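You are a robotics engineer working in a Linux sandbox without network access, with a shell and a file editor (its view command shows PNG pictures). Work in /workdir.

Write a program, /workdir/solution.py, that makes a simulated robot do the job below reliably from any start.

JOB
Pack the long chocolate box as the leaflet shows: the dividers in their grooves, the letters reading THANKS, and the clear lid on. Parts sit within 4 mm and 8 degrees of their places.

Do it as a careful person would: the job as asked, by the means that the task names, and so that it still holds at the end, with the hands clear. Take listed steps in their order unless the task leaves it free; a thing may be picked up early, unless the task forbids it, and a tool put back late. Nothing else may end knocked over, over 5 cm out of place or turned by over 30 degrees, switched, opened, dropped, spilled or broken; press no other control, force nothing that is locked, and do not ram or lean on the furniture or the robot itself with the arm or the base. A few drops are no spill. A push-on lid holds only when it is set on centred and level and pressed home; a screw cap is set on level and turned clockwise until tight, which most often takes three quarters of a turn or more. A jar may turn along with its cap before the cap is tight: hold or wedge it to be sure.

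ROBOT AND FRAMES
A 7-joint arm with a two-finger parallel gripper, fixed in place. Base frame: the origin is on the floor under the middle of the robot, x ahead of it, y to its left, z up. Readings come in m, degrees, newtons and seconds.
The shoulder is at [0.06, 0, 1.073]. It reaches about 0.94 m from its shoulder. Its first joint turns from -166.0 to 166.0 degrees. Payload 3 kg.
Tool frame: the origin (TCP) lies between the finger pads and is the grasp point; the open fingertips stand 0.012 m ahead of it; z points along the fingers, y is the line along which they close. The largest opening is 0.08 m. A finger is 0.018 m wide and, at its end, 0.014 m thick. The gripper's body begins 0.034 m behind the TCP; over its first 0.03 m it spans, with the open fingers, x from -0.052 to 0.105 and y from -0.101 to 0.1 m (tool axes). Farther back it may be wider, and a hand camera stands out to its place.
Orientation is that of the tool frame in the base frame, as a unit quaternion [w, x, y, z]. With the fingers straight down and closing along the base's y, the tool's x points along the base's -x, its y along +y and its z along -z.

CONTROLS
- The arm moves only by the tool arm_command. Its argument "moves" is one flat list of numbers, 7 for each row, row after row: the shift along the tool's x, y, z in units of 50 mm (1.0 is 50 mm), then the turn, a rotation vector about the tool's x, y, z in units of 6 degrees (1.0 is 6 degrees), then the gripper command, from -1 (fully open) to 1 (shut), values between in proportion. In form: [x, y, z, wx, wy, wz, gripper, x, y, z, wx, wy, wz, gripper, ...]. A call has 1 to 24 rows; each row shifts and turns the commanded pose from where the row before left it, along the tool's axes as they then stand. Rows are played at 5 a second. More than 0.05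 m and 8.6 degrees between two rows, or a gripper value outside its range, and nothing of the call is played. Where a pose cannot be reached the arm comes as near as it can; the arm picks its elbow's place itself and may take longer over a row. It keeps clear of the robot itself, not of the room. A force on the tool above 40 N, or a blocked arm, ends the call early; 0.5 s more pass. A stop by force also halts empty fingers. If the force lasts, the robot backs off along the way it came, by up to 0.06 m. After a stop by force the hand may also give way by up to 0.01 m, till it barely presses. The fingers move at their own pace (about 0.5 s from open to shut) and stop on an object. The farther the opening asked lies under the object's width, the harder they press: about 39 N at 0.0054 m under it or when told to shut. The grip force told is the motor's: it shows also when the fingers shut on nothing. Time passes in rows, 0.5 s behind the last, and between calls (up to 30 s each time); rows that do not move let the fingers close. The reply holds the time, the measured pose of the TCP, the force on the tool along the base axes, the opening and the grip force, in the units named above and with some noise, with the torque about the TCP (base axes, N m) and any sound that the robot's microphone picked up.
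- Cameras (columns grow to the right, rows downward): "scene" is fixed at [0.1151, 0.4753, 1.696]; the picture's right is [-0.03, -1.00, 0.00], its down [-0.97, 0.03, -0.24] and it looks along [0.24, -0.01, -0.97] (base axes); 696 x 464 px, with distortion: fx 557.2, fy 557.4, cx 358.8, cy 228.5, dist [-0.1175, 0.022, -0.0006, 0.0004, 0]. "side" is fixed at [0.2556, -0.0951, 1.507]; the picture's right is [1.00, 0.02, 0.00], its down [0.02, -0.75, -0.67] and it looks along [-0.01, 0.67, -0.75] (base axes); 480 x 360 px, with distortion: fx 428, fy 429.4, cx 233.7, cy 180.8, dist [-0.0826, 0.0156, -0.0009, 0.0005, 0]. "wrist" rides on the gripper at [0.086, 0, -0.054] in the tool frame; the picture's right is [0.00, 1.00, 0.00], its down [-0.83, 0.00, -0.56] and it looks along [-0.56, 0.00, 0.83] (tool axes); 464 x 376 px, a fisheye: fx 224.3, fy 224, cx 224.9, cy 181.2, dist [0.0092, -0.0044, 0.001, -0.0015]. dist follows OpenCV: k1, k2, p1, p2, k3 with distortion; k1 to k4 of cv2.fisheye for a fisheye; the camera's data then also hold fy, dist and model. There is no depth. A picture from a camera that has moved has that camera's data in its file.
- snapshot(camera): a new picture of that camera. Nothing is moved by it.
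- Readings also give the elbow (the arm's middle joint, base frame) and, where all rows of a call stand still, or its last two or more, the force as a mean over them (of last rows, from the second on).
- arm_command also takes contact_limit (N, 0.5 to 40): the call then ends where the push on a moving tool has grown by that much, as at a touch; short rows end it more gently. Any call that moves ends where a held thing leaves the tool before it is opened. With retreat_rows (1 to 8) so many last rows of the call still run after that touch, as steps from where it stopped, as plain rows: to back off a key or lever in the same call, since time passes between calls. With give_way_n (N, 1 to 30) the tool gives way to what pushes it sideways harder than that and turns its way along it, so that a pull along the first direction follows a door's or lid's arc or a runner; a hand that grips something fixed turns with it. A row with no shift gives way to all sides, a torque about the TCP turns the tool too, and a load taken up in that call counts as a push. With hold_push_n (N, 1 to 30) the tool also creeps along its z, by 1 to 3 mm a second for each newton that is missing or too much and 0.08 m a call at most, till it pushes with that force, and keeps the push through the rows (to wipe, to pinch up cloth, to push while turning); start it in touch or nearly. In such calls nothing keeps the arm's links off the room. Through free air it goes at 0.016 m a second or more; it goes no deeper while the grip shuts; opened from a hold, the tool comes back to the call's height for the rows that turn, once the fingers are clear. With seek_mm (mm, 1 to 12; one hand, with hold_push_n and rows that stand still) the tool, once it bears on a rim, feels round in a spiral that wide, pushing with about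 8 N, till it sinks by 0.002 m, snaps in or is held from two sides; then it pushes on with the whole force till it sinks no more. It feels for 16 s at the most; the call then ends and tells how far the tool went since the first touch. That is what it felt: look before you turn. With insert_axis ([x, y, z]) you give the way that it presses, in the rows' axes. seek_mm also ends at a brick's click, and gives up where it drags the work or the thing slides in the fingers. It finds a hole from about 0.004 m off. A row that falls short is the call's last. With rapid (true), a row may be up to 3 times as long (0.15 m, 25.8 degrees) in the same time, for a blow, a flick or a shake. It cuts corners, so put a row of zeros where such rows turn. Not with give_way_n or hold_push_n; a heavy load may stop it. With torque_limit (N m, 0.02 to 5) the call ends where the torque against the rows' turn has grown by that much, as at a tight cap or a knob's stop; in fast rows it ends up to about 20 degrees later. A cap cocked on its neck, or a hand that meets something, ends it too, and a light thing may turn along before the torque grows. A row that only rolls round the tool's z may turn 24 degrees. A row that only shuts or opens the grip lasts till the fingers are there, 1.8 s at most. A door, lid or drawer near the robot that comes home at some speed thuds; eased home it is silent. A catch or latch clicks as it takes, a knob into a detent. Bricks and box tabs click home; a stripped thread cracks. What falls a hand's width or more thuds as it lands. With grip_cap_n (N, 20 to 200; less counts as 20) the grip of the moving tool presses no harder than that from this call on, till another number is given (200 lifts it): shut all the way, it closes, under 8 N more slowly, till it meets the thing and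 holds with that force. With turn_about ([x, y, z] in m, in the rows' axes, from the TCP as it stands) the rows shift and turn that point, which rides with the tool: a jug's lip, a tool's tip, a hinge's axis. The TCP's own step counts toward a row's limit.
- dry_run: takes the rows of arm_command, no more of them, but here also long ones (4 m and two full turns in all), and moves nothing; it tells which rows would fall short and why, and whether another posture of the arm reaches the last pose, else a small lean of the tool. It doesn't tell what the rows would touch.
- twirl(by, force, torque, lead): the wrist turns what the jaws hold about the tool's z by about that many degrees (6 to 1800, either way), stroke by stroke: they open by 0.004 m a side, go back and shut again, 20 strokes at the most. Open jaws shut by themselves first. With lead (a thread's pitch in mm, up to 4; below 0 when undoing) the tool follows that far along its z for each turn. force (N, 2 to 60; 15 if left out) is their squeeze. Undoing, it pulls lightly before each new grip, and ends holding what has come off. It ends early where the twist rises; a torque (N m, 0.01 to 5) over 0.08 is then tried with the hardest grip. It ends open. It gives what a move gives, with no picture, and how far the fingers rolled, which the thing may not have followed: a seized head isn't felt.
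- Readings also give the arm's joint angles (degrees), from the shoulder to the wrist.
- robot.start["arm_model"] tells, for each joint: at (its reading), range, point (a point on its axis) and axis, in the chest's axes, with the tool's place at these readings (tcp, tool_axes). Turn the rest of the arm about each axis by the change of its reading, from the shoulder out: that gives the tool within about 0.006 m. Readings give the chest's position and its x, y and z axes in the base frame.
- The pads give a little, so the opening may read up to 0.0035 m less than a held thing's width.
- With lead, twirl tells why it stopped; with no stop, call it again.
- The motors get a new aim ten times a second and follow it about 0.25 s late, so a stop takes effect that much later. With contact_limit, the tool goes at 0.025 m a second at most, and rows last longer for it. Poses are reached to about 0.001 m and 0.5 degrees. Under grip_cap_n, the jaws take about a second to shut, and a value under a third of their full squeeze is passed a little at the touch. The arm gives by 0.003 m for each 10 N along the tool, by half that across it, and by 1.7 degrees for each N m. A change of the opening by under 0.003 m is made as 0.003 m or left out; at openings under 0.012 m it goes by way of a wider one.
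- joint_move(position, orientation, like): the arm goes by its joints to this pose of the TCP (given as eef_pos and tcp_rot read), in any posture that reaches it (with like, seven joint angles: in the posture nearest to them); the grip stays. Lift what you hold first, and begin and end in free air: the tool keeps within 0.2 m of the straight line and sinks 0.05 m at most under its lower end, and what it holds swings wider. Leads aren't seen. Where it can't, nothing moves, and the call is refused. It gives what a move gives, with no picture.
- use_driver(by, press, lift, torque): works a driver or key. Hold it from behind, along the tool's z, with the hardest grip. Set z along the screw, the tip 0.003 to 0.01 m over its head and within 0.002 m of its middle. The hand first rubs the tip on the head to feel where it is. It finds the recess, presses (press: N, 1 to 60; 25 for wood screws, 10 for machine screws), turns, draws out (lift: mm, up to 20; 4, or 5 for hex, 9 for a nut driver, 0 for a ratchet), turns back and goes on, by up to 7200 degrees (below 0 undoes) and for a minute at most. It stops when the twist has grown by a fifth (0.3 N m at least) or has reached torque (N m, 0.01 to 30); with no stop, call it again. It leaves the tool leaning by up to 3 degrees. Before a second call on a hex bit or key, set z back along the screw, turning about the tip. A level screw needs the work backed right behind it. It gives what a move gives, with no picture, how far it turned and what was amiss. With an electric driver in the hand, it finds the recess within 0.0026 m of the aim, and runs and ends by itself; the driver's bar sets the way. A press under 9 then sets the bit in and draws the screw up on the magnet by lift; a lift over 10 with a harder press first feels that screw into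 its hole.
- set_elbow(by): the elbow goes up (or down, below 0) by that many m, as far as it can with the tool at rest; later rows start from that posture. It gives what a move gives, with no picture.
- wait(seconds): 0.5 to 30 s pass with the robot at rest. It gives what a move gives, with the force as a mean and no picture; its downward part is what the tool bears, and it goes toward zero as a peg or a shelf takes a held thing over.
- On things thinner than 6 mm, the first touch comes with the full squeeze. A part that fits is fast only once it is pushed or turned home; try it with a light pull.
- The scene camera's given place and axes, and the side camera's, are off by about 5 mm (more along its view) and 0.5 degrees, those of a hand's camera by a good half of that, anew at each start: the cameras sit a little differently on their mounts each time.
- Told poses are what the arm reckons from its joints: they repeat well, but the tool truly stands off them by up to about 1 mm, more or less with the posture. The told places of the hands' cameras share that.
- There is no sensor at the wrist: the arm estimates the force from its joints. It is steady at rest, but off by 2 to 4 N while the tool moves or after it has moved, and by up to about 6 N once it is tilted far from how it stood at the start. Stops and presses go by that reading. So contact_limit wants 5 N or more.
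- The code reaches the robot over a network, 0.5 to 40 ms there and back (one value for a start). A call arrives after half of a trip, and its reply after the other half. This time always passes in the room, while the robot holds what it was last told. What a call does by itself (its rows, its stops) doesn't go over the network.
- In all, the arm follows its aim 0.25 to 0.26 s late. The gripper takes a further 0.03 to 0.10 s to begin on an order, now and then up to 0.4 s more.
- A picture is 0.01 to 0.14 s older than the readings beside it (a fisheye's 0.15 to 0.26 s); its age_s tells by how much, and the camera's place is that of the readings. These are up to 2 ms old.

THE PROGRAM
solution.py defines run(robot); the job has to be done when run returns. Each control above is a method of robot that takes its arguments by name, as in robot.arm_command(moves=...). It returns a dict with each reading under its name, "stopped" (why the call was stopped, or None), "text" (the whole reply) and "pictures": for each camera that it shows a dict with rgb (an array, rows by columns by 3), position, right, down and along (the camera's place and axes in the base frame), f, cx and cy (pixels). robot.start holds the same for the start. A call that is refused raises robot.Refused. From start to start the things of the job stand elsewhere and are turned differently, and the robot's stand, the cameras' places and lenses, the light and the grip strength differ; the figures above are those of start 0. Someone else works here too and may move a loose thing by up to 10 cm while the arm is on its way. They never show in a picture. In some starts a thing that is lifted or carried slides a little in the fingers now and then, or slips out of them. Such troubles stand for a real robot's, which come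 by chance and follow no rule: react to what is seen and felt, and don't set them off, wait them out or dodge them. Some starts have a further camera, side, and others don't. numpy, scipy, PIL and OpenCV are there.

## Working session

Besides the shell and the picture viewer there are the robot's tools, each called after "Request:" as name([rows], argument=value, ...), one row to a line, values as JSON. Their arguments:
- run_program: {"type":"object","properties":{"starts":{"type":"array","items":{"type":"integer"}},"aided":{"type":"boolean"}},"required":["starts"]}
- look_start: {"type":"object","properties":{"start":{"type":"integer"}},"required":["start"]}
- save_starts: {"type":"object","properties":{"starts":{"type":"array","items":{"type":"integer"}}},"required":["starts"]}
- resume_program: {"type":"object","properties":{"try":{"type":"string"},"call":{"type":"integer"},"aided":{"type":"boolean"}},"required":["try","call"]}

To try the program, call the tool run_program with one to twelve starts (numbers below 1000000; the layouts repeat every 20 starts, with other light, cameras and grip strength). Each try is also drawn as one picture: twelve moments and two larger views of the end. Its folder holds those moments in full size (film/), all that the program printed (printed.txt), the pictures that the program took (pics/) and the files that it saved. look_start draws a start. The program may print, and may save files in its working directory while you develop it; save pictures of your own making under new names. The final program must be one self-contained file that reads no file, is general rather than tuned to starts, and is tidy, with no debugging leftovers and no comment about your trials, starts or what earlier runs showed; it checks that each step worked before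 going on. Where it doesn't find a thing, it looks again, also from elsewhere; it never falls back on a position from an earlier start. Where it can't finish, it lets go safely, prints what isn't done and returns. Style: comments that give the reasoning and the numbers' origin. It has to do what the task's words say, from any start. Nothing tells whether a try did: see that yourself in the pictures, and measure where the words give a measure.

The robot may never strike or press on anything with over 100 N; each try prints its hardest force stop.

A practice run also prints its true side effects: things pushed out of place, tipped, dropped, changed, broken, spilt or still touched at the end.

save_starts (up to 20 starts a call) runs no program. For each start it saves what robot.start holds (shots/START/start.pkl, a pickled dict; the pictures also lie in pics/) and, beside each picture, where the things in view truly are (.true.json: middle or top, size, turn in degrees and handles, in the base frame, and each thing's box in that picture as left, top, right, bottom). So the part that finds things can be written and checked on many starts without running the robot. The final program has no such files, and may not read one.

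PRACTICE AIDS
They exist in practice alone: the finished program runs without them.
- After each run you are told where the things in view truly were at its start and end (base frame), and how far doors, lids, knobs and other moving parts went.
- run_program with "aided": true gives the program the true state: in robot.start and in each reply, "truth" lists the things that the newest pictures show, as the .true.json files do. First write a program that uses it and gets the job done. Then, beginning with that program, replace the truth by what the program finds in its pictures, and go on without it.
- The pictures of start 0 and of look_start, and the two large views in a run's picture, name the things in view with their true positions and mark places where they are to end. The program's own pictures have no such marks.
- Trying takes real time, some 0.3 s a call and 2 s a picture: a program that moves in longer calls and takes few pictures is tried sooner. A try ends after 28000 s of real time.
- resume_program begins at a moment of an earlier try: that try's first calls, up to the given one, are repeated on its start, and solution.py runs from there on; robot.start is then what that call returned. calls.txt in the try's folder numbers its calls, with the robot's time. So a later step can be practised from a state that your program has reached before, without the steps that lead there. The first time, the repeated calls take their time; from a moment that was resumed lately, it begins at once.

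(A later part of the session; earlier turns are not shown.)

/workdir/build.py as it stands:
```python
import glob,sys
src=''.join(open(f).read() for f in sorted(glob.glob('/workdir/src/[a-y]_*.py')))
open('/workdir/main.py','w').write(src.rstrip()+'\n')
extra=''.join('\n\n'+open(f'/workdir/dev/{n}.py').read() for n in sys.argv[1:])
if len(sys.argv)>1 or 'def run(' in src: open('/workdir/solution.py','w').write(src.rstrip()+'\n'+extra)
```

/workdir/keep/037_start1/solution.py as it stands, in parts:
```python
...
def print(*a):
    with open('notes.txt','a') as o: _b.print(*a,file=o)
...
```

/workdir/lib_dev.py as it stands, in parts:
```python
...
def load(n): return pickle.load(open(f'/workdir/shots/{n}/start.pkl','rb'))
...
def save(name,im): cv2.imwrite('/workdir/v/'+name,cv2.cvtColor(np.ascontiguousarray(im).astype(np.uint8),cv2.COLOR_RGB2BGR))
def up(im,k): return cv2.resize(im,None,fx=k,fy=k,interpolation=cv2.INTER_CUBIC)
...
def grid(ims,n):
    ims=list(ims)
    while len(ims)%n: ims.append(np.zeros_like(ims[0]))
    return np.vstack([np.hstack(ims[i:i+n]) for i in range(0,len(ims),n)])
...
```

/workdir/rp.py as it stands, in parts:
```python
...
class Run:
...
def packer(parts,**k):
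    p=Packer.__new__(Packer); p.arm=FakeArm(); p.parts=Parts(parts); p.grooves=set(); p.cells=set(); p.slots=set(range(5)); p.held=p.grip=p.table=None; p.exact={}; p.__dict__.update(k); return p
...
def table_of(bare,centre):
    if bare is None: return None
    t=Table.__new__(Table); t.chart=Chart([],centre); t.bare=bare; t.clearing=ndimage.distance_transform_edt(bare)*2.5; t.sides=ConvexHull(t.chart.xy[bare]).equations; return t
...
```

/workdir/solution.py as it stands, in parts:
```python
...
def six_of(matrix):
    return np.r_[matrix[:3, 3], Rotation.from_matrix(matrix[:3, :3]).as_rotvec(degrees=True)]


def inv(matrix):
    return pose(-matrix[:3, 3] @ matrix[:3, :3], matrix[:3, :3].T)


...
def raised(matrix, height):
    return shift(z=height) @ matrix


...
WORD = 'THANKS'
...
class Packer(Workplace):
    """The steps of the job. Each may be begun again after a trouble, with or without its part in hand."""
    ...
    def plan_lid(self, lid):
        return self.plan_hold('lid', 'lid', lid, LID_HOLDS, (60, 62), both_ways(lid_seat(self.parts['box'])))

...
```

```bash
cd /workdir && grep -n "^class Arm" -A215 solution.py; grep -v "arm_command$\|snapshot$\|dry_run$" runs/072_start525/calls.txt | head; cat runs/072_start525/printed.txt
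```

```text
1175:class Arm:
1176-    """Moves the tool to poses. It ends some 0.5 mm off the commanded one; about half of such a miss
1177-    lasts and half is chance, so the next move takes out half of it."""
1178-
1179-    def __init__(self, robot):
1180-        self.robot, self.opening = robot, 80
1181-        # It may begin with the upper arm turned aside or the last joint near a stop (-209, 119).
1182-        joints = robot.start['joint angles']
1183-        self.twisted = abs(joints[2]) > 15 or not -190 < joints[6] < 100
1184-        self.read(robot.start)
1185-        self.origin = self.tool         # where the next move is reckoned from
1186-
1187-    def read(self, reply):
1188-        w, x, y, z = reply['tcp_rot']
1189-        self.tool = pose(np.multiply(reply['eef_pos'], 1000) - (0, 0, TABLE_HEIGHT),
1190-                         Rotation.from_quat([x, y, z, w]).as_matrix())
1191-        self.width = 1000 * reply['grip_width']
1192-        roll, bend = reply['joint angles'][4:6]
1193-        self.twisted |= abs(roll) > 110 and bend < -12      # the forearm rolled over, the wrist bent back
1194-
1195-    def row(self, change):
1196-        six = six_of(change)
1197-        return [*six[:3] / 50, *six[3:] / 6, 1 - self.opening / 40]
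1198-
1199-    def play(self, rows, **limits):
1200-        """Play rows; returns why the arm stopped short, or None."""
1201-        for first in range(0, len(rows), 24):
1202-            try:
1203-                reply = self.robot.arm_command(moves=[float(x) for row in rows[first:first + 24] for x in row],
1204-                                               grip_cap_n=GRIP_FORCE, **limits)
1205-            except self.robot.Refused as refusal:
1206-                raise Trouble(f'the arm refused: {refusal}') from refusal
1207-            self.read(reply)
1208-            if reply['stopped']:
1209-                self.origin = self.tool
1210-                return reply['stopped']
1211-        return None
1212-
1213-    def move(self, *goals, stride=45, touch=None):
1214-        """Go straight from goal to goal, by `stride` mm a row. With `touch` (N) the move ends at a
1215-        contact, and then returns False."""
1216-        rows, here = [], self.origin
1217-        for goal in goals:
1218-            start, six = here, six_of(inv(here) @ goal)
1219-            count = int(max(np.linalg.norm(six[:3]) / stride, np.linalg.norm(six[3:]) / min(8, stride))) + 1
1220-            for i in range(count):
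1221-                there = start @ step(six * (i + 1) / count)
1222-                rows.append(self.row(inv(here) @ there))
1223-                here = there
1224-        stopped = self.play(rows + [self.row(np.eye(4))], **({'contact_limit': touch} if touch else {}))
1225-        short = not stopped and distance(self.tool, here) > 8
1226-        self.origin = self.tool if stopped or short else here @ step(six_of(inv(here) @ self.tool) / 2)
1227-        if 'left the tool' in (stopped or '') or self.opening == 0 and self.width < EMPTY:
1228-            raise Slipped('the part slipped out of the fingers')
1229-        if short or stopped and not (touch and 'as much as was asked' in stopped):
1230-            self.twisted |= polar(here)[0] < 480        # this near, it is in its own way
1231-            raise Trouble(f'the arm stopped: {stopped}' if stopped else 'the arm fell short')
1232-        return not stopped
1233-
1234-    def set_opening(self, opening):
1235-        self.opening = min(opening, 80)
1236-        self.play([self.row(np.eye(4))] * 2)
1237-
1238-    def straighten(self):
1239-        """Go by the joints to an upright pose with the elbow up, rising all the way to higher than
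1240-        the leaflet, and well short of the mast. Returns whether there was a way."""
1241-        towards = float(np.clip(azimuth(self.tool[:3, 3]), -90, 90))
1242-        for radius, height in product((350, 420), (380, 440)):
1243-            goal = from_polar(radius, towards, height, 180, 0, 0)
1244-            x, y, z, w = Rotation.from_matrix(goal[:3, :3]).as_quat()
1245-            with suppress(self.robot.Refused):
1246-                self.read(self.robot.joint_move(position=((goal[:3, 3] + (0, 0, TABLE_HEIGHT)) / 1000).tolist(),
1247-                                                orientation=[w, x, y, z], like=[towards, -30, 0, 150, 0, 60, 0]))
1248-                self.origin = self.tool
1249-                return True
1250-        return False
1251-
1252-    def unhook(self):
1253-        """The forearm may begin on the far side of the mast on the robot's stand, which pictures
1254-        show at 140 degrees and 850 mm high. The way out is to swing clear of it, stretch up and
1255-        turn round over its top, slowly, since the room is not known there. Returns whether it did."""
1256-        for behind, height in product((175, 170, 182), (550, 400)):
1257-            way = polar_way([polar(self.tool), (400, behind, height, 120, 0, 0), (280, behind, 1000, 180, -80, 0),
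1258-                             (280, 60, 1000, 180, -80, 0), (400, 60, 400, 180, 0, 0)])
1259-            if self.accepts(way):
1260-                return self.move(*way, touch=2 * TOUCH)
1261-        return False
1262-
1263-    def untwist(self):
1264-        """Rows leave the arm in an odd posture, such as a flipped wrist, in which it reaches little."""
1265-        if not self.straighten() and self.unhook():
1266-            self.straighten()
1267-        self.twisted = False
1268-
1269-    def accepts(self, way):
1270-        """Whether the arm itself finds a way in reach, at up to 24 poses along it."""
1271-        goals = way[::-1][::len(way) // 24 + 1][::-1]
1272-        rows = [self.row(inv(a) @ b) for a, b in zip([self.tool, *goals], goals)]
1273-        try:
1274-            return not self.robot.dry_run(moves=[float(x) for row in rows for x in row]).get('would fall short')
1275-        except self.robot.Refused:
1276-            return False
1277-
1278-    def routes(self, goal, around, held=None):
1279-        """Free ways to a pose, the lowest first. They swing round the shoulder, so that the last
1280-        joint never has to pass its stop, and draw in towards the robot where the leaflet is near.
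1281-        The hand makes its large turns 340 mm or more from the shoulder, clear of the robot's body."""
1282-        start, end = polar(self.tool), polar(goal)
1283-        end[1] = start[1] + wrap(end[1] - start[1])
1284-        turning = np.abs(end - start)[3:].max() > 30
1285-        for height, inward in ((CARRY_HEIGHT, 0), (CARRY_HEIGHT, 50), (100, 0), (100, 100), (140, 50),
1286-                               (140, 150), (220, 100), (330, 0)):
1287-            corners = [start, start.copy(), start.copy(), end.copy(), end.copy(), end]
1288-            for corner in corners[1:-1]:
1289-                corner[2] = max(corner[2], height)
1290-            for corner in corners[2:-2]:
1291-                corner[0] = max(corner[0] - inward, 340 if inward or turning else 0)
1292-            way = polar_way(corners)
1293-            if all(around.clear(tool, self.opening, held) for tool in way):
1294-                yield way or [goal]
1295-
1296-    def way_to(self, goal, around, held=None):
1297-        return next(filter(self.accepts, self.routes(goal, around, held)), None)
1298-
1299-
1300-# ------------------------------------------------------------------------------------ workplace
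1301-
1302-STEADY = (1.5, 1.5, 0.7, 0.3, 0.3, 0.6)     # how far a standing part seems to move from view to view
1303-
1304-
1305-def groove(box, index):
1306-    """Where a divider belongs: its length lies across the box."""
1307-    return box @ flat((index - 2) * PITCH, 0, 90, FLOOR + CARD[2])
1308-
1309-
1310-def slot(rack, index):
1311-    return rack @ shift(0, (index - 2) * 36, 10 + CARD[2])
1312-
1313-
1314-def cell(box, letter):
1315-    return box @ shift((WORD.index(letter) - 2.5) * PITCH, 0, FLOOR + LETTER[2])
1316-
1317-
1318-def lid_seat(box):
1319-    """The lid goes over the walls and stands on the base."""
1320-    return box @ shift(z=FLOOR + LID[2])
1321-
1322-
1323-def half_size(name):
1324-    return dict(divider=CARD, lid=LID, box=WALLS, rack=PLATE).get(name, LETTER)
1325-
1326-
1327-def both_ways(where):
1328-    return [where, where @ turn(z=180)]
1329-
1330-
1331-def nearest_way(where, like):
1332-    """Of the two ways round of a symmetric part, the one that is turned most like a given pose."""
1333-    return max(both_ways(where), key=lambda way: way[:3, 0] @ like[:3, 0])
1334-
1335-
1336-def hover(tool):
1337-    return raised(tool, max(CARRY_HEIGHT + 3 - tool[2, 3], 20))
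1338-
1339-
1340-class Parts(dict):
1341-    """The poses of the things on the table, by name."""
1342-
1343-    def __missing__(self, name):
1344-        raise Missing(name)
1345-
1346-
1347-class Workplace:
1348-    """What is known of the things on the table, and the ways to find out more."""
1349-
1350-    def __init__(self, robot):
1351-        self.robot, self.arm, self.mount, self.parts = robot, Arm(robot), MOUNT, Parts()
1352-        self.grooves, self.cells, self.slots = set(), set(), set(range(5))      # those that are filled
1353-        self.held = self.grip = None        # the name of the held part, and its pose in the tool frame
1354-        self.table = None
1355-        self.alarms = []                    # each letter that was not found close up, and where
1356-        self.exact = {}                     # the poses of letters that were measured as obstacles
1357-        # The fixed camera is aimed at the middle of the work.
1358-        scene = robot.start['pictures']['scene']
1359-        eye = np.multiply(scene['position'], 1000) - (0, 0, TABLE_HEIGHT)
1360-        self.centre = (eye - np.multiply(scene['along'], eye[2] / scene['along'][2]))[:2]
1361-
1362-    def blocks(self, *names):
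1363-        blocks = []
1364-        for name in names:
1365-            where = self.parts.get(name)
1366-            if where is None:
1367-                continue
1368-            if name == 'leaflet':
1369-                blocks += LEAFLET.at(where)
1370-            elif name == 'box':
1371-                blocks += BOX.at(where) + [Block(-CARD, CARD, groove(where, i)) for i in self.grooves]
1372-                blocks += [Block(-LETTER, LETTER, cell(where, letter)) for letter in self.cells]
1373-            elif name == 'rack':
1374-                blocks += RACK.at(where) + [Block(-CARD, CARD, slot(where, i)) for i in self.slots]
1375-            elif name not in WORD or where is self.exact.get(name):
1376-                blocks.append(Block(-half_size(name), half_size(name), where))
1377-            else:                   # a loose letter, however it may be turned or propped up
1378-                blocks.append(centred(19, 19, 0, max(35, where[2, 3] + 18), flat(*where[:2, 3], 0)))
1379-        return blocks
1380-
1381-    def others(self, *names):
1382-        return self.blocks(*(name for name in self.parts if name not in names))
1383-
1384-    def around(self, *worked):
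1385-        return Surroundings(self.others('leaflet', *worked), self.blocks('leaflet'), self.blocks(*worked), self.table)
1386-
1387-    def held_block(self):
1388-        return self.held and Block(-half_size(self.held), half_size(self.held), self.grip)
1389-
1390-    def feasible(self, tool, opening, *worked):
160 183.8 s joint_move
Trouble: the arm stopped: stopped in row 13: the arm was blocked (arm near the robot's body); the commanded pose is now the measured one.
The box is packed.
```

```bash
cd /workdir && ls dev; cat dev/log.py; cat tr.sh; sed -n 1,60p rp.py; grep -l "near the robot's body" runs/*/printed.txt; sed -n 1410,1440p solution.py
```

```text
cramp.py
drops.py
exp.py
exp1.py
fbox.py
fcar.py
flet.py
flid.py
fuzz.py
ins.py
jam.py
ldrop.py
lean.py
log.py
lrec.py
pinch.py
posture.py
probe.py
reach.py
rec.py
res.py
slides.py
snap.py
stage.py
step.py
tip.py
twist.py
w0.py
w1.py
import pickle as _pk, traceback as _tb, copy as _cp
_LOG=[]; _N=[0]; _CALL=[0]
_look=Workplace.look
def _lk(self,*a,**k):
    v=_look(self,*a,**k); _N[0]+=1; v.number=_N[0]; v.opening=self.arm.width; v.gain=np.median(v.rgb[100:250,100:350].reshape(-1,3)/np.maximum(v.picture['rgb'][100:250,100:350].reshape(-1,3),1),0); return v
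Workplace.look=_lk
_mv=Arm.move
def _move(self,*g,**k):
    try: return _mv(self,*g,**k)
    finally:
        with open('trace.txt','a') as o: o.write(f"      miss {six_of(inv(g[-1])@self.tool).round(1)}\n")
Arm.move=_move
_fit=fit
def fit(model,views,guess,sigma,blocks=(),reach=8):
    vs=[(v.number,v.opening,v.mount.copy(),v.gain) for v in views]
    r=_fit(model,views,guess,sigma,blocks,reach)
    _LOG.append(dict(model=dict(model.__dict__,blocks=[(b.frame,b.half) for b in model.blocks]),views=vs,guess=guess,sigma=sigma,blocks=[(b.frame,b.half) for b in blocks],reach=reach,out=r,caller='/'.join(f.name for f in _tb.extract_stack()[-4:-1])))
    return r
_STATE=[]
_att=Packer.attempt
def attempt(self,action,*a):
    _STATE.append(dict(call=_CALL[0],what=(action.__name__,*a),parts=dict(self.parts),grooves=set(self.grooves),cells=set(self.cells),slots=set(self.slots),mount=self.mount,tool=self.arm.tool,bare=self.table and self.table.bare,centre=self.centre))
    return _att(self,action,*a)
Packer.attempt=attempt
_run=run
class _R:
    def __init__(s,r): s._r=r; s.start=r.start; s.Refused=r.Refused
    def __getattr__(s,n):
        def f(**k):
            r=getattr(s._r,n)(**k); _CALL[0]+=1
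            with open('trace.txt','a') as o:
                o.write(f"{_CALL[0]} pic{_N[0]+(n=='snapshot')} {n} {'/'.join(f.name for f in _tb.extract_stack()[7:-1] if f.name not in ('attempt','_move','play','_lk','look','<genexpr>'))} rows={len(k.get('moves',[]))//7} t={r.get('time_s')} p={r.get('eef_pos')} f={r.get('force')} w={r.get('grip_width')} J5={[round(q) for q in r.get('joint angles') or [0]]} {r.get('stopped') or ''} {r['text'][:200] if r.get('would fall short') else ''} {r.get('sound') or r.get('sounds') or ''}\n")
            return r
        return f
def run(robot):
    np.set_printoptions(suppress=True,linewidth=200)
    open('trace.txt','w').close()
    try: _run(_R(robot))
    finally: _pk.dump(_LOG,open('fits.pkl','wb')); _pk.dump(_STATE,open('state.pkl','wb'))
#!/bin/bash
# tr.sh run first last
grep -v dry_run /workdir/runs/$1/trace.txt | paste -sd' ' | sed 's/ \([0-9]* pic[0-9]\)/\n\1/g' | sed 's/arm_command //; s/  */ /g; s/rows=0 t=None.*//; s/place_[a-z]*\///; s/: the force on the tool changed by as much as was asked[^m]*mm[^m]*/ TOUCH /; s/look_over\/look_from/lo/; s/\/move//' | awk -v a=$2 -v b=$3 '$1>=a && $1<=b' | cut -c1-220
from lib_dev import *
import main as M
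from main import *
np.set_printoptions(suppress=True,linewidth=200)
class Run:
    def __init__(s,d):
        s.d=sorted(glob.glob(f'/workdir/runs/{d}*'))[0]; s.P=pics(s.d); f=glob.glob(s.d+'/**/fits.pkl',recursive=True); s.F=pickle.load(open(f[0],'rb')) if f else []
    def view(s,t):
        v=View(s.P[t[0]],t[1],t[2],t[3]); v.number=t[0]; return v
    def get(s,i):
        f=s.F[i]; B=lambda l:[Block(-h,h,fr) for fr,h in l]
        m=Model.__new__(Model); m.__dict__.update(f['model']); m.blocks=B(m.blocks)
        return m,[s.view(t) for t in f['views']],f['guess'],f['sigma'],B(f['blocks']),f['reach']
    def list(s,a=0,b=None):
        for i,f in list(enumerate(s.F))[a:b]: print(i,f['caller'],[t[0] for t in f['views']],len(f['model']['points']),round(f['out'][1],2),six_of(inv(f['guess'])@f['out'][0]).round(1),'z',f['out'][0][2,3].round(1))
def overlay(m,v,W,blocks=(),k=3,pad=25,size=None):
    im=up(v.rgb.clip(0,255).astype(np.uint8),k).copy()
    i,px,n,sl=edge_profiles(m,v,W,blocks,2)
    if len(i):
        off,f=nearest_edges(sl,2)
        for p,o,ok in zip(px,off,f): cv2.circle(im,(int((p[0]+.5)*k*16-8),int((p[1]+.5)*k*16-8)),20,(0,255,0) if ok and abs(o)<.9 else (255,0,0),-1,cv2.LINE_AA,4)
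    else: px=v.project(W[None,:3,3])
    if size:
        c=((px.min(0)+px.max(0))/2*k).astype(int); im=cv2.copyMakeBorder(im,size[1],size[1],size[0],size[0],0); im=im[c[1]+size[1]//2:c[1]+size[1]*3//2,c[0]+size[0]//2:c[0]+size[0]*3//2].copy()
    cv2.putText(im,str(getattr(v,'number','')),(4,16),0,.55,(255,255,0),1)
    return im
def shows(r,idx,k=2.5,size=(800,500),cols=2):
    ims=[]
    for i in idx:
        m,vs,g,s,b,_=r.get(i); ims.append(overlay(m,vs[-1],r.F[i]['out'][0],b,k,size=size))
    save('a.png',grid(ims,cols))
class FakeArm:
    opening=80
def packer(parts,**k):
    p=Packer.__new__(Packer); p.arm=FakeArm(); p.parts=Parts(parts); p.grooves=set(); p.cells=set(); p.slots=set(range(5)); p.held=p.grip=p.table=None; p.exact={}; p.__dict__.update(k); return p
def state(d,i):
    s=pickle.load(open(sorted(glob.glob(f'/workdir/runs/{d}*'))[0]+'/state.pkl','rb'))
    if i is None: return [(k,x['call'],x['what']) for k,x in enumerate(s)]
    s=dict(s[i]); p=packer(s.pop('parts'),**s); p.arm.tool=s['tool']; p.table=table_of(s['bare'],s['centre']); return p
def table_of(bare,centre):
    if bare is None: return None
    t=Table.__new__(Table); t.chart=Chart([],centre); t.bare=bare; t.clearing=ndimage.distance_transform_edt(bare)*2.5; t.sides=ConvexHull(t.chart.xy[bare]).equations; return t
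def why(p,tool,opening,*w):
    a=p.around(*w); out=set()
    for t in (tool,hover(tool)):
        body=apply(t,HAND); f=apply(t,finger_points(opening)); pts=np.vstack([body,f])
        wr=wrist_of(t); fa=apply(flat(*wr[:2],azimuth(wr),wr[2]),FOREARM)
        if not in_reach(t): out.add('reach')
        if a.table and a.table.overhang(pts[pts[:,2]<160]).max(initial=0)>115: out.add('edge')
        if min(b.gap(np.vstack([pts,fa])).min() for b in a.tall)<=7: out.add('leaflet')
        if f[:,2].min()<=1: out.add('tips')
        if body[:,2].min()<=6: out.add('body')
        for n in p.parts:
            if n!='leaflet' and min(b.gap(body if n in w else pts).min() for b in p.blocks(n))<=2: out.add(n)
    return '+'.join(sorted(out))
def layouts():
    L={}
    for f in sorted(glob.glob('/workdir/runs/0[3-5]*/state.pkl')):
        d=f.split('/')[-2]
        try:
runs/030_start124/printed.txt
runs/048_start245/printed.txt
runs/072_start525/printed.txt
    def go(self, tools):
        """Go to the first of these poses that there is a free way to."""
        for tool in filter(self.free, tools):
            for again in (False, True):     # the wrist may flip on the way
                if self.arm.twisted:
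                    self.untwist()
                way = self.arm.way_to(tool, self.around(), self.held_block())
                if not way:
                    break
                self.arm.move(*way)
                if again or not self.arm.twisted:
                    return
        raise NoWay('there is no free way')

    def look(self):
        picture = self.robot.snapshot(camera='wrist')['pictures']['wrist']
        view = View(picture, self.arm.width, self.mount, 1)
        view.balance(table_gain(view, view.tool[:2, 3]))
        if self.held and self.held != 'lid':
            view.hand.append(self.held_block().moved(view.tool).grown(1))
        return view

    def look_from(self, tools):
        self.go(tools)
        return self.look()

    def look_over(self, tool, aside=0):
        """Look at a place with the hand turned as it is to work there. Where there is room, the
        hand stands back, so that the camera looks steeply down and a held part hides nothing."""
        frame = levelled(hover(tool))
        return self.look_from(frame @ shift(-back, side, up) @ inv(frame) @ hover(tool) for side in (aside, 0)
```

```bash
cd /workdir && cp solution.py solution_run072.py && rm -rf src_v15 && cp -r src src_v15 && cat > dev/lidlog.py <<'EOF'
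_slide=Packer.slide
_SL=[]
def slide(self,name,hold,way):
    before=dict(self.parts)
    _slide(self,name,hold,way)
    _SL.append(dict(name=name,hold=hold,way=way,before=before,after=dict(self.parts),bare=self.table.bare,centre=self.centre,tool=self.arm.tool,call=_CALL[0]))
    _pk.dump(_SL,open('slides.pkl','wb'))
Packer.slide=slide
EOF
python build.py log lidlog
```

```text
(no output)
```

Request:
run_program(starts=[525,529])

```text
start 525: the program ran to its end; ended at 443 s after 376 calls; force stops 0; side effects: none; picture: runs/073_start525/film.png
truly, at the start (base frame, m): long chocolate box middle [0.394, -0.182, 0.729], turned -65.0 degrees; card divider middle [0.523, -0.041, 0.743], turned -149.0 degrees; card divider middle [0.541, -0.072, 0.743], turned -149.0 degrees; card divider middle [0.56, -0.102, 0.743], turned -149.0 degrees; card divider middle [0.579, -0.133, 0.743], turned -149.0 degrees; card divider middle [0.598, -0.164, 0.743], turned -149.0 degrees; pink letter chocolate middle [0.151, -0.29, 0.732], turned -153.0 degrees; yellow letter chocolate middle [0.177, -0.229, 0.732], turned -4.0 degrees; green letter chocolate middle [0.271, -0.244, 0.732], turned 60.0 degrees; blue letter chocolate middle [0.38, -0.494, 0.732], turned -7.0 degrees; orange letter chocolate middle [0.217, -0.464, 0.736], turned -140.0 degrees; purple letter chocolate middle [0.394, -0.327, 0.732], turned 138.0 degrees; clear chocolate box lid middle [0.505, -0.32, 0.736], turned -131.0 degrees; setting board middle [0.256, -0.391, 0.724], turned -134.0 degrees; chocolate leaflet middle [0.618, -0.443, 0.853], turned -135.0 degrees; divider rack middle [0.56, -0.102, 0.729], turned -149.0 degrees
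truly, at the end (base frame, m): long chocolate box middle [0.399, -0.183, 0.729], turned -65.0 degrees; card divider middle [0.369, -0.119, 0.737], turned -156.0 degrees; card divider middle [0.384, -0.151, 0.737], turned -155.0 degrees; card divider middle [0.398, -0.183, 0.737], turned -155.0 degrees; card divider middle [0.414, -0.215, 0.737], turned -155.0 degrees; card divider middle [0.428, -0.248, 0.737], turned -156.0 degrees; pink letter chocolate middle [0.362, -0.103, 0.736], turned -65.0 degrees; yellow letter chocolate middle [0.377, -0.135, 0.736], turned 114.0 degrees; green letter chocolate middle [0.391, -0.167, 0.736], turned -66.0 degrees; blue letter chocolate middle [0.406, -0.2, 0.736], turned -66.0 degrees; orange letter chocolate middle [0.421, -0.231, 0.736], turned -65.0 degrees; purple letter chocolate middle [0.435, -0.264, 0.736], turned 114.0 degrees; clear chocolate box lid middle [0.398, -0.183, 0.74], turned -65.0 degrees; divider rack middle [0.56, -0.103, 0.729], turned -149.0 degrees; chocolate leaflet middle [0.618, -0.443, 0.853], turned -135.0 degrees; setting board middle [0.256, -0.391, 0.724], turned -134.0 degrees
truly, parts that move: top small-parts cabinet drawer slides from 0 (shut) to 315 (open) mm: 0 at the start, 0 to 0 on the way, 0 at the end
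The box is packed.

start 529: the program ran to its end; ended at 525 s after 429 calls; force stops 1, the hardest at 40 N; side effects: none; picture: runs/073_start529/film.png
truly, at the start (base frame, m): long chocolate box middle [0.254, 0.562, 0.729], turned -51.0 degrees; card divider middle [0.021, 0.622, 0.743], turned -61.0 degrees; card divider middle [0.052, 0.639, 0.743], turned -61.0 degrees; card divider middle [0.084, 0.656, 0.743], turned -61.0 degrees; card divider middle [0.115, 0.674, 0.743], turned -61.0 degrees; card divider middle [0.147, 0.691, 0.743], turned -61.0 degrees; pink letter chocolate middle [0.631, 0.562, 0.732], turned 58.0 degrees; yellow letter chocolate middle [0.15, 0.459, 0.732], turned -134.0 degrees; green letter chocolate middle [0.484, 0.472, 0.74], turned 132.0 degrees; blue letter chocolate middle [0.277, 0.319, 0.732], turned 69.0 degrees; orange letter chocolate middle [0.231, 0.389, 0.732], turned 27.0 degrees; purple letter chocolate middle [0.441, 0.443, 0.74], turned 95.0 degrees; clear chocolate box lid middle [0.315, 0.629, 0.736], turned -40.0 degrees; setting board middle [0.452, 0.378, 0.724], turned -52.0 degrees
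truly, at the end (base frame, m): long chocolate box middle [0.258, 0.562, 0.729], turned -51.0 degrees; card divider middle [0.213, 0.617, 0.737], turned -141.0 degrees; card divider middle [0.235, 0.589, 0.737], turned -141.0 degrees; card divider middle [0.257, 0.562, 0.737], turned -141.0 degrees; card divider middle [0.28, 0.534, 0.737], turned -141.0 degrees; card divider middle [0.302, 0.506, 0.737], turned -141.0 degrees; pink letter chocolate middle [0.202, 0.63, 0.736], turned -51.0 degrees; yellow letter chocolate middle [0.224, 0.603, 0.736], turned -51.0 degrees; green letter chocolate middle [0.247, 0.575, 0.736], turned -51.0 degrees; blue letter chocolate middle [0.269, 0.548, 0.736], turned 130.0 degrees; orange letter chocolate middle [0.291, 0.521, 0.736], turned -51.0 degrees; purple letter chocolate middle [0.314, 0.492, 0.736], turned 128.0 degrees; clear chocolate box lid middle [0.257, 0.562, 0.74], turned -51.0 degrees; divider rack middle [0.08, 0.654, 0.729], turned -62.0 degrees; setting board middle [0.452, 0.378, 0.724], turned -52.0 degrees; chocolate leaflet middle [0.406, 0.767, 0.853], turned -49.0 degrees
truly, parts that move: top small-parts cabinet drawer slides from 0 (shut) to 315 (open) mm: 0 at the start, 0 to 0 on the way, 0 at the end
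Trouble: the arm stopped: stopped in row 3: the force on the tool passed its limit at 40 N (the readings are from after the stop); the commanded pose is now the measured one.
The box is packed.
```

```bash
cd /workdir && n=$(grep "passed its limit" runs/073_start529/trace.txt | cut -d' ' -f1); echo $n; ./tr.sh 073_start529 $((n-22)) $((n+16))
```

```text
379
357 pic73 insert/release/set_opening rows=2 t=437.9 p=[0.3118, 0.4944, 0.7521] f=[1.1, 0.7, -1.9] w=0.0382 J5=[40, 38, 20, 122, -30, 25, -45] 
358 pic73 insert/release/lift rows=4 t=439.2 p=[0.3119, 0.4945, 0.795] f=[1.3, 0.0, -1.4] w=0.0382 J5=[37, 32, 24, 124, -27, 29, -48] miss [-0. -0.1 0. 0. 0. 0. ]
360 pic73 shows/lo/go rows=3 t=440.4 p=[0.3066, 0.555, 0.7947] f=[-1.8, 1.2, -0.3] w=0.0382 J5=[42, 38, 24, 112, -27, 35, -46] miss [-0.2 0.8 0.3 -0.1 0.2 -0. ]
361 pic74 snapshot shows/lo 
362 pic74 fetch_lid/free_lid/survey rows=2 t=441.5 p=[0.3069, 0.5548, 0.7949] f=[-1.7, 1.3, -0.2] w=0.0382 J5=[42, 38, 24, 113, -27, 35, -46] miss [ 0.3 -0.1 -0.2 0.1 -0.2 0. ]
364 pic74 fetch_lid/free_lid/survey/look_from/go rows=13 t=444.6 p=[0.0865, 0.5772, 1.0308] f=[-1.5, 2.0, 0.7] w=0.0382 J5=[60, 18, 29, 102, -4, 77, 20] miss [ 0.3 -0.5 -0.7 -0.1 0. 0.1]
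365 pic75 snapshot fetch_lid/free_lid/survey/look_from 
367 pic75 fetch_lid/free_lid/survey/look_from/go rows=7 t=446.6 p=[0.2531, 0.5447, 1.0301] f=[-0.9, 0.6, 0.8] w=0.0382 J5=[50, 17, 23, 101, -6, 78, 4] miss [ 0.2 -0.9 -0.1 -0.2 0. 0.1]
368 pic76 snapshot fetch_lid/free_lid/survey/look_from 
370 pic76 fetch_lid/free_lid/survey/look_from/go rows=7 t=448.6 p=[0.4029, 0.4664, 1.0299] f=[-0.7, 1.8, 0.6] w=0.0382 J5=[39, 17, 17, 101, -8, 78, -11] miss [-0.6 -0.6 -0.1 -0.2 0. 0.1]
371 pic77 snapshot fetch_lid/free_lid/survey/look_from 
372 pic77 fetch_lid/free_lid/set_opening rows=2 t=454.4 p=[0.4026, 0.4665, 1.0298] f=[-0.6, 1.8, 0.8] w=0.0499 J5=[39, 17, 17, 101, -8, 78, -11] 
374 pic77 fetch_lid/free_lid/lo/go rows=11 t=457.3 p=[0.3463, 0.6669, 0.7955] f=[0.4, 2.6, 0.6] w=0.0499 J5=[58, 53, 11, 81, -12, 48, 23] miss [-0.1 0.4 -0.5 0. -0.1 0.1]
375 pic78 snapshot fetch_lid/free_lid/lo 
376 pic78 fetch_lid/free_lid/slide/slide/descend rows=4 t=458.7 p=[0.3146, 0.6299, 0.7925] f=[-0.9, 0.4, 0.3] w=0.0499 J5=[58, 45, 11, 95, -12, 41, 26] miss [-0. -0.5 -0.4 0. -0.1 -0. ]
377 pic78 fetch_lid/free_lid/slide/slide/descend rows=6 t=460.4 p=[0.3142, 0.6305, 0.7681] f=[-1.2, 1.4, 0.2] w=0.0499 J5=[59, 48, 10, 94, -13, 39, 26] miss [-0.2 0.2 -0. 0. -0.1 -0. ]
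378 pic78 fetch_lid/free_lid/slide/slide rows=12 t=463.4 p=[0.3141, 0.6308, 0.7645] f=[-0.9, 4.5, 4.3] w=0.0499 J5=[59, 49, 10, 94, -13, 39, 26] miss [-0.4 0.4 -2.4 0. -0.1 -0. ]
379 pic78 fetch_lid/free_lid/slide/slide rows=24 t=464.3 p=[0.3136, 0.6309, 0.7645] f=[-2.4, 4.4, -0.3] w=0.0499 J5=[59, 49, 10, 94, -13, 39, 26] stopped in row 3: the force on the tool passed its limit at 40 N (the read
380 pic78 recover/survey rows=2 t=465.3 p=[0.3145, 0.6307, 0.7918] f=[-0.5, 3.1, -1.1] w=0.0499 J5=[58, 46, 11, 95, -12, 41, 26] miss [-0.4 -0.8 0.2 0. -0.1 -0. ]
382 pic78 recover/survey/look_from/go rows=11 t=468.0 p=[0.0857, 0.5763, 1.0296] f=[-0.9, -0.1, -0.3] w=0.0499 J5=[62, 17, 26, 102, -3, 77, 19] miss [ 1.1 -0. 0.7 -0.1 -0.3 0.1]
383 pic79 snapshot recover/survey/look_from 
385 pic79 recover/survey/look_from/go rows=7 t=470.0 p=[0.2527, 0.5453, 1.03] f=[-0.6, 0.4, 2.3] w=0.0499 J5=[52, 17, 21, 101, -6, 78, 4] miss [-0.2 -0.3 -0.1 0.1 0.1 0.1]
386 pic80 snapshot recover/survey/look_from 
388 pic80 recover/survey/look_from/go rows=7 t=472.0 p=[0.4023, 0.4665, 1.0299] f=[-0.6, 0.2, -0.7] w=0.0499 J5=[42, 16, 15, 101, -8, 78, -11] miss [-0.5 -0. -0. -0.1 0.2 0.2]
389 pic81 snapshot recover/survey/look_from 
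390 pic81 fetch_lid/free_lid/survey rows=2 t=475.3 p=[0.4022, 0.4665, 1.0299] f=[-0.7, 0.3, -0.6] w=0.0499 J5=[42, 16, 15, 101, -8, 78, -11] miss [ 0. 0.1 0. 0.2 -0. -0.1]
392 pic81 fetch_lid/free_lid/survey/look_from/go rows=13 t=478.4 p=[0.0856, 0.577, 1.0302] f=[-0.2, 1.4, 1.3] w=0.0499 J5=[61, 18, 28, 102, -4, 77, 20] miss [ 0.7 0.3 -0. 0.1 0.1 0.1]
393 pic82 snapshot fetch_lid/free_lid/survey/look_from 
395 pic82 fetch_lid/free_lid/survey/look_from/go rows=7 t=480.4 p=[0.2522, 0.5446, 1.0296] f=[-0.1, 0.9, 0.3] w=0.0499 J5=[53, 17, 20, 101, -5, 78, 3] miss [ 0.4 -0. 0.5 -0.4 -0.4 -0. ]
```

```bash
cd /workdir && sed -n 140,165p runs/072_start525/calls.txt | paste -sd' '; ./tr.sh 073_start525 128 175; echo; grep -B8 -A4 "near the robot" runs/048_start245/trace.txt | cut -c1-260
```

```text
140 155.7 s dry_run 141 157.0 s arm_command 142 157.0 s snapshot 143 159.7 s arm_command 144 159.7 s dry_run 145 162.8 s arm_command 146 162.8 s snapshot 147 163.0 s dry_run 148 164.3 s arm_command 149 164.3 s snapshot 150 167.5 s arm_command 151 167.5 s dry_run 152 170.4 s arm_command 153 170.4 s snapshot 154 171.8 s arm_command 155 173.5 s arm_command 156 175.0 s arm_command 157 176.5 s arm_command 158 176.5 s dry_run 159 179.5 s arm_command 160 183.8 s joint_move 161 183.8 s dry_run 162 188.4 s arm_command 163 189.4 s arm_command 164 191.1 s arm_command 165 192.2 s arm_command
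128 pic28 insert/lo/go rows=7 t=142.5 p=[0.4687, -0.2279, 0.7942] f=[1.2, 0.3, -0.1] w=0.0015 J5=[-45, 21, 13, 142, -14, 18, -43] miss [-0.2 -0. 0.8 -0.2 -0.3 -0. ]
129 pic29 snapshot insert/lo 
131 pic29 insert rows=4 t=143.9 p=[0.426, -0.2461, 0.7825] f=[0.0, 0.7, 0.5] w=0.0015 J5=[-37, 20, 3, 142, -25, 27, -34] miss [ 0.2 0. 0. -0. -0.2 -0.1]
132 pic29 insert rows=2 t=144.9 p=[0.4266, -0.2464, 0.7747] f=[-0.2, 1.3, 0.7] w=0.0015 J5=[-37, 22, 3, 141, -26, 26, -33] miss [-0.2 -0.5 -0.3 -0. -0.2 -0.1]
133 pic30 snapshot insert 
134 pic30 insert rows=23 t=150.1 p=[0.4262, -0.2462, 0.752] f=[1.2, 1.0, 0.1] w=0.0015 J5=[-46, 26, 8, 145, -21, 11, -42] miss [-0.1 0.3 -0.2 0.1 0.2 0.3]
135 pic30 insert/release/set_opening rows=2 t=151.0 p=[0.4262, -0.2462, 0.752] f=[0.9, 1.3, 0.1] w=0.0145 J5=[-46, 26, 8, 145, -21, 11, -42] 
136 pic30 insert/release/lift rows=4 t=152.3 p=[0.4258, -0.2459, 0.7945] f=[-0.1, -0.4, -0.3] w=0.0145 J5=[-51, 18, 14, 147, -16, 16, -46] miss [0.2 0.4 0.5 0. 0. 0. ]
138 pic30 lo/go rows=3 t=153.4 p=[0.49, -0.267, 0.7955] f=[0.1, 1.4, -0.1] w=0.0145 J5=[-49, 24, 15, 135, -17, 23, -44] miss [ 0.1 -0.6 -0.5 -0. 0.1 -0. ]
139 pic31 snapshot lo 
141 pic31 lo/go rows=4 t=154.8 p=[0.453, -0.1842, 0.7944] f=[0.1, 0.9, -0.2] w=0.0145 J5=[-44, 18, 16, 148, -18, 16, -36] miss [-0.1 0.1 0.6 0.1 -0.1 0. ]
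142 pic32 snapshot lo 
143 pic32 fetch_letter/set_opening rows=2 t=157.4 p=[0.4529, -0.1844, 0.7944] f=[-0.1, 1.0, -0.2] w=0.0799 J5=[-44, 18, 16, 148, -18, 16, -36] 
145 pic32 fetch_letter/measure_letter/close_views/look_from/go rows=13 t=160.5 p=[0.177, -0.3605, 0.8097] f=[0.6, 0.7, 0.4] w=0.0799 J5=[-74, 8, 2, 159, 0, 12, -49] miss [-0.3 -0.1 0.3 -0.1 -0.3 -0. ]
146 pic33 snapshot fetch_letter/measure_letter/close_views/look_from 
148 pic33 fetch_letter/measure_letter/close_views/look_from/go rows=4 t=162.0 p=[0.2187, -0.2587, 0.8101] f=[-0.1, 0.8, 0.1] w=0.0799 J5=[-65, 1, 6, 172, -1, 8, -35] miss [ 1.1 -0.1 -0.1 -0.2 0.3 -0. ]
149 pic34 snapshot fetch_letter/measure_letter/close_views/look_from 
150 pic34 fetch_letter/take_letter/set_opening rows=2 t=165.1 p=[0.2189, -0.2585, 0.8103] f=[0.1, 0.4, 0.1] w=0.0422 J5=[-65, 1, 6, 172, -1, 8, -35] 
152 pic34 fetch_letter/take_letter/lo/go rows=12 t=168.1 p=[0.1961, -0.267, 0.795] f=[-0.3, 0.4, 0.7] w=0.0422 J5=[-79, 5, 11, 172, -14, 3, -81] miss [-0.4 -0. 0. 0.1 -0.2 -0.2]
153 pic35 snapshot fetch_letter/take_letter/lo 
154 pic35 fetch_letter/take_letter/pick/descend rows=4 t=169.4 p=[0.1517, -0.2911, 0.7692] f=[1.3, -0.4, 0.7] w=0.0422 J5=[-77, 13, -2, 169, -21, -2, -84] miss [ 0. -0.6 -0.3 -0. -0.1 0.1]
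155 pic35 fetch_letter/take_letter/pick/descend rows=6 t=171.1 p=[0.1514, -0.2903, 0.7454] f=[1.1, 0.1, 0.4] w=0.0422 J5=[-72, 20, -6, 167, -20, -7, -84] miss [-0. 0.3 -0.5 -0. -0.1 0.1]
156 pic35 fetch_letter/take_letter/pick/take/set_opening rows=2 t=172.8 p=[0.1514, -0.2901, 0.7456] f=[0.9, 0.1, 0.0] w=0.0291 J5=[-72, 20, -6, 167, -20, -7, -84] 
157 pic35 fetch_letter/take_letter/lift rows=5 t=174.3 p=[0.1513, -0.2898, 0.7949] f=[-0.2, -0.6, 0.4] w=0.0291 J5=[-91, 6, 14, 171, -15, 4, -89] miss [-0. 0.3 0.1 0. -0. 0.1]
159 pic35 insert/lo/go rows=13 t=177.5 p=[0.3402, -0.0555, 0.7946] f=[1.0, 1.1, 0.0] w=0.0291 J5=[-53, 6, 30, 172, -43, 4, -96] miss [-0.3 -0.6 0.4 -0.2 0.1 -0. ]
160 pic36 snapshot insert/lo 
162 pic36 insert rows=4 t=179.0 p=[0.3583, -0.0973, 0.7918] f=[-0.6, 2.0, 1.0] w=0.0291 J5=[-40, 10, 9, 162, -87, 7, -59] miss [-0.5 0.2 1. -0.1 -0.3 -0. ]
163 pic36 insert rows=2 t=179.9 p=[0.3586, -0.0984, 0.7848] f=[0.6, 1.6, 0.0] w=0.0291 J5=[-40, 12, 9, 160, -93, 8, -53] miss [ 0.8 0.4 0.2 0.1 0.1 -0. ]
164 pic37 snapshot insert 
165 pic37 insert rows=24 t=185.3 p=[0.3611, -0.1002, 0.7645] f=[0.0, 0.5, 0.0] w=0.0291 J5=[-47, 17, 14, 161, -63, 5, -85] 
166 pic37 insert rows=15 t=188.8 p=[0.3592, -0.1008, 0.7509] f=[0.3, 0.2, 0.7] w=0.0291 J5=[-42, 20, 8, 159, -72, 3, -78] miss [-0.4 0.2 0.6 -0.1 -0.1 0. ]
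167 pic37 insert/release/set_opening rows=2 t=189.9 p=[0.3592, -0.1008, 0.7509] f=[0.3, 0.3, 1.0] w=0.0381 J5=[-42, 20, 8, 159, -72, 3, -78] 
168 pic37 insert/release/lift rows=4 t=191.2 p=[0.3592, -0.1006, 0.7947] f=[0.3, 1.0, 1.0] w=0.0381 J5=[-62, 9, 32, 167, -40, 7, -105] miss [-0.2 -0.1 0.3 -0.1 0.1 0. ]
170 pic37 shows/lo/go rows=3 t=192.4 p=[0.3699, -0.0409, 0.7951] f=[0.1, 0.8, 0.3] w=0.0381 J5=[-52, 8, 33, 167, -41, 7, -93] miss [ 0.2 0.4 -0.1 0. -0. -0. ]
171 pic38 snapshot shows/lo 
172 pic38 fetch_letter/set_opening rows=2 t=193.6 p=[0.37, -0.0409, 0.7951] f=[0.2, 0.7, 0.3] w=0.0799 J5=[-52, 8, 33, 167, -41, 7, -93] 
174 pic38 fetch_letter/measure_letter/close_views/look_from/go rows=9 t=196.4 p=[0.2527, -0.2135, 0.8099] f=[0.7, 1.6, 0.6] w=0.0799 J5=[-149, 3, 91, 174, -30, 7, -87] miss [-0.8 -0.1 0.1 0.1 0.3 -0.2]
175 pic39 snapshot fetch_letter/measure_letter/close_views/look_from 
grep: runs/048_start245/trace.txt: No such file or directory
```

```bash
cd /workdir && ./tr.sh 073_start529 396 430; grep -A1 "^379 " runs/073_start529/trace.txt; cat > t1.py <<'EOF'
from rp import *
S=pickle.load(open('runs/073_start529/slides.pkl','rb'))
for s in S:
    print(s['call'],s['name'],six_of(s['hold']).round(1))
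    b=s['before']['lid']; print(' before',six_of(b).round(1),'box',six_of(s['before']['box']).round(1), 'leaflet', six_of(s['before']['leaflet']).round(1))
    for w in s['way']: print('  ',six_of(inv(b)@w).round(1))
    p=packer(s['after'],grooves=set(range(5)),cells=set(WORD),slots=set()); p.table=table_of(s['bare'],s['centre']); p.arm.tool=s['tool']
    for dz in (-2,-1,0,1,2):
        for w in s['way']:
            h=p.plan_lid(raised(w,dz)); print(dz, None if h is None else six_of(h).round(0),end=' | ')
        print()
r=Run('073_start529')
ims=[up(r.P[i]['rgb'],1.4) for i in (76,78,80,85,86,87)]
save('a.png',grid(ims,3))
EOF
python t1.py; grep -n "^LID_HOLDS" -B3 -A4 solution.py; grep -n "^TOUCH" solution.py; grep -n "^LID\b" solution.py
```

```text
396 pic83 snapshot fetch_lid/free_lid/survey/look_from 
398 pic83 fetch_lid/free_lid/survey/look_from/go rows=7 t=482.4 p=[0.4028, 0.4666, 1.0302] f=[-1.2, 0.7, -1.0] w=0.0499 J5=[43, 16, 14, 101, -8, 78, -12] miss [-0.7 -0.5 -0.4 -0.1 0.1 -0.1]
399 pic84 snapshot fetch_lid/free_lid/survey/look_from 
400 pic84 fetch_lid/free_lid/set_opening rows=2 t=486.4 p=[0.4024, 0.4667, 1.0301] f=[-1.2, 0.6, -1.1] w=0.0499 J5=[43, 16, 14, 101, -8, 78, -12] 
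402 pic84 fetch_lid/free_lid/lo/go rows=11 t=489.2 p=[0.3458, 0.6668, 0.7947] f=[-0.9, 3.6, 1.1] w=0.0499 J5=[59, 53, 10, 80, -11, 48, 22] miss [ 0.5 0.4 0.3 -0. 0.1 -0.2]
403 pic85 snapshot fetch_lid/free_lid/lo 
404 pic85 fetch_lid/free_lid/slide/slide/descend rows=4 t=490.6 p=[0.314, 0.6291, 0.7903] f=[0.8, 1.0, 0.3] w=0.0499 J5=[58, 45, 11, 95, -12, 40, 25] miss [ 0.3 -0.2 -0.3 0. -0.1 0.1]
405 pic85 fetch_lid/free_lid/slide/slide/descend rows=6 t=492.4 p=[0.3148, 0.6293, 0.766] f=[-1.0, 2.5, -0.5] w=0.0499 J5=[59, 48, 10, 94, -12, 39, 25] miss [-0.4 -0.7 0. 0. -0. 0.1]
406 pic85 fetch_lid/free_lid/slide/slide rows=12 t=495.4 p=[0.3148, 0.6298, 0.7645] f=[-0.4, 3.4, 0.6] w=0.0499 J5=[59, 49, 10, 94, -12, 39, 25] stopped in row 12 TOUCH miss [-0.8 -0.4 -4.5 0. -0.1 -0.3]
407 pic85 fetch_lid/free_lid/slide/slide rows=11 t=498.1 p=[0.3117, 0.6021, 0.7651] f=[-1.6, 3.8, -0.2] w=0.0499 J5=[60, 44, 8, 101, -10, 35, 35] miss [-0. -0.1 0.9 0. -0. 0.1]
408 pic85 fetch_lid/free_lid/slide/slide/lift rows=3 t=499.2 p=[0.3116, 0.6022, 0.7949] f=[-1.8, 2.0, 1.0] w=0.0499 J5=[59, 41, 8, 102, -9, 37, 35] miss [ 0. 0.1 0.1 -0.1 -0. -0. ]
409 pic85 fetch_lid/set_opening rows=2 t=500.4 p=[0.3115, 0.6023, 0.7949] f=[-1.7, 1.9, 1.0] w=0.0601 J5=[59, 41, 8, 102, -9, 37, 35] 
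411 pic85 fetch_lid/lo/go rows=16 t=504.1 p=[0.2806, 0.6414, 0.7955] f=[-1.1, 0.7, 0.4] w=0.0601 J5=[49, 48, 25, 95, -28, 44, -41] miss [-0.1 0.3 -0.5 0.3 0. -0.2]
412 pic86 snapshot fetch_lid/lo 
413 pic86 fetch_lid/pick/descend rows=3 t=505.3 p=[0.3114, 0.6125, 0.7716] f=[-2.4, -0.1, 1.7] w=0.0601 J5=[44, 49, 25, 98, -30, 40, -50] miss [-0.3 0.2 0.4 -0. -0.1 -0.1]
414 pic86 fetch_lid/pick/descend rows=6 t=507.1 p=[0.3121, 0.6128, 0.7474] f=[0.3, 0.4, -1.4] w=0.0601 J5=[45, 52, 24, 96, -31, 39, -49] miss [-0. -0.5 0.6 -0.1 0. -0.1]
415 pic86 fetch_lid/pick/take/set_opening rows=2 t=508.6 p=[0.3121, 0.6129, 0.748] f=[0.3, 1.5, -0.7] w=0.0503 J5=[45, 52, 24, 96, -31, 39, -49] 
416 pic86 fetch_lid/lift rows=5 t=510.1 p=[0.312, 0.6125, 0.7948] f=[0.7, 3.9, 0.0] w=0.0503 J5=[44, 46, 27, 99, -29, 42, -50] miss [ 0.2 0.4 0.2 0.1 -0.1 -0. ]
418 pic86 insert/lo/go rows=3 t=511.3 p=[0.2238, 0.6029, 0.7955] f=[-0.6, 1.1, 0.0] w=0.0503 J5=[49, 41, 27, 108, -29, 38, -36] miss [-1.1 -0.6 -0.5 -0.2 0.1 0.1]
419 pic87 snapshot insert/lo 
421 pic87 insert rows=4 t=512.8 p=[0.2491, 0.5624, 0.7884] f=[1.1, 2.0, 0.1] w=0.0503 J5=[50, 36, 20, 117, -37, 30, -30] miss [ 0.1 -0.2 -0.1 -0.2 0.1 0.2]
422 pic87 insert rows=2 t=513.7 p=[0.2493, 0.5623, 0.7801] f=[0.6, 0.3, -1.2] w=0.0503 J5=[51, 37, 20, 116, -37, 30, -29] miss [ 0.3 -0.2 0.2 -0.2 0.1 0.2]
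423 pic88 snapshot insert 
424 pic88 insert rows=23 t=519.0 p=[0.2564, 0.5621, 0.7526] f=[-0.3, 3.0, 0.8] w=0.0503 J5=[46, 42, 23, 113, -32, 30, -36] miss [ 0.2 0.4 -0.3 0.4 0.1 0. ]
425 pic88 insert/release/set_opening rows=2 t=519.9 p=[0.2564, 0.5621, 0.7526] f=[-0.3, 3.5, 1.1] w=0.062 J5=[46, 42, 23, 113, -32, 30, -36] 
426 pic88 insert/release/lift rows=4 t=521.4 p=[0.2567, 0.5617, 0.7951] f=[-0.3, 2.4, 0.4] w=0.062 J5=[44, 37, 26, 115, -30, 34, -38] miss [ 0.5 0. -0.1 0. 0. 0. ]
428 pic88 closed/look_from/go rows=16 t=525.1 p=[0.2095, 0.524, 0.835] f=[0.4, 0.8, -0.2] w=0.062 J5=[24, 34, 48, 126, -42, 38, -117] miss [-0.3 -0.4 0.3 0. 0.3 -0.2]
429 pic89 snapshot closed/look_from 
379 pic78 arm_command place_lid/fetch_lid/free_lid/slide/slide/move rows=24 t=464.3 p=[0.3136, 0.6309, 0.7645] f=[-2.4, 4.4, -0.3] w=0.0499 J5=[59, 49, 10, 94, -13, 39, 26] stopped in row 3: the force on the tool passed its limit at 40 N (the readings are from after the stop); the commanded pose is now the measured one  
      miss [-17.9  67.4   3.6   0.    0.  -11.4]
408 lid [   0.     0.    31.   127.3 -127.3   -0. ]
 before [314.  629.5  15.    0.    0.  -40.2] box [255.6 562.8   0.    0.   -0.  -50.9] leaflet [333.8 705.1   3.   -0.    0.  -49.4]
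   [ 4.5 -5.9  1.   0.  -0.  -2.8]
   [  8.3 -11.4   1.    0.   -0.   -5.8]
   [ 12.1 -16.9   1.    0.   -0.   -8.8]
   [ 15.8 -22.4   1.    0.   -0.  -11.8]
-2 None | -2 None | -2 None | -2 [  0.   0.  12. 180.   0.   0.] | 
-1 None | -1 None | -1 None | -1 [  0.   0.  12. 180.   0.   0.] | 
0 None | 0 None | 0 [  0.   0.  12. 180.   0.   0.] | 0 [  0.   0.  12. 180.   0.   0.] | 
1 None | 1 None | 1 [  0.   0.  12. 180.   0.   0.] | 1 [  0.   0.  12. 180.   0.   0.] | 
2 None | 2 None | 2 [  0.   0.  12. 180.   0.   0.] | 2 [  0.   0.  12. 180.   0.   0.] | 
1710-# The hand is tipped where it has to reach far or keep clear of something.
1711-CARD_HOLDS = [from_above(CARD[2], 15, pitch) for pitch in (0, 10, -10, 20, -15)]
1712-LETTER_HOLDS = [from_above(LETTER[2], 11, pitch) for pitch in (0, 10, -10, 20, -20)]
1713:LID_HOLDS = [from_above(LID[2], 16, pitch) for pitch in (0, 10, -10)]
1714-BOX_HOLDS = [flat(x, 0, spin) @ from_above(RIM, 10) for x, spin in product((0, 53, -53, 89, -89), (0, 180))]
1715-RACK_HOLDS = [flat(0, y, spin) @ from_above(2 * PLATE[2], 7, pitch)
1716-              for pitch, y, spin in product((0, 15, -15), (0, 45, -45, 78, -78), (90, -90))]
1717-FLIPS = (turn(), turn(x=180), turn(y=180), turn(z=180))     # a divider looks the same after each
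1169:TOUCH = 9               # N; less than 8 is mistaken for a contact when the arm changes direction
456:LID = np.array([111.0, 25.0, 16.0])
```

View /workdir/a.png

```text
The path /workdir/a.png does not exist. Please provide a valid path.
```

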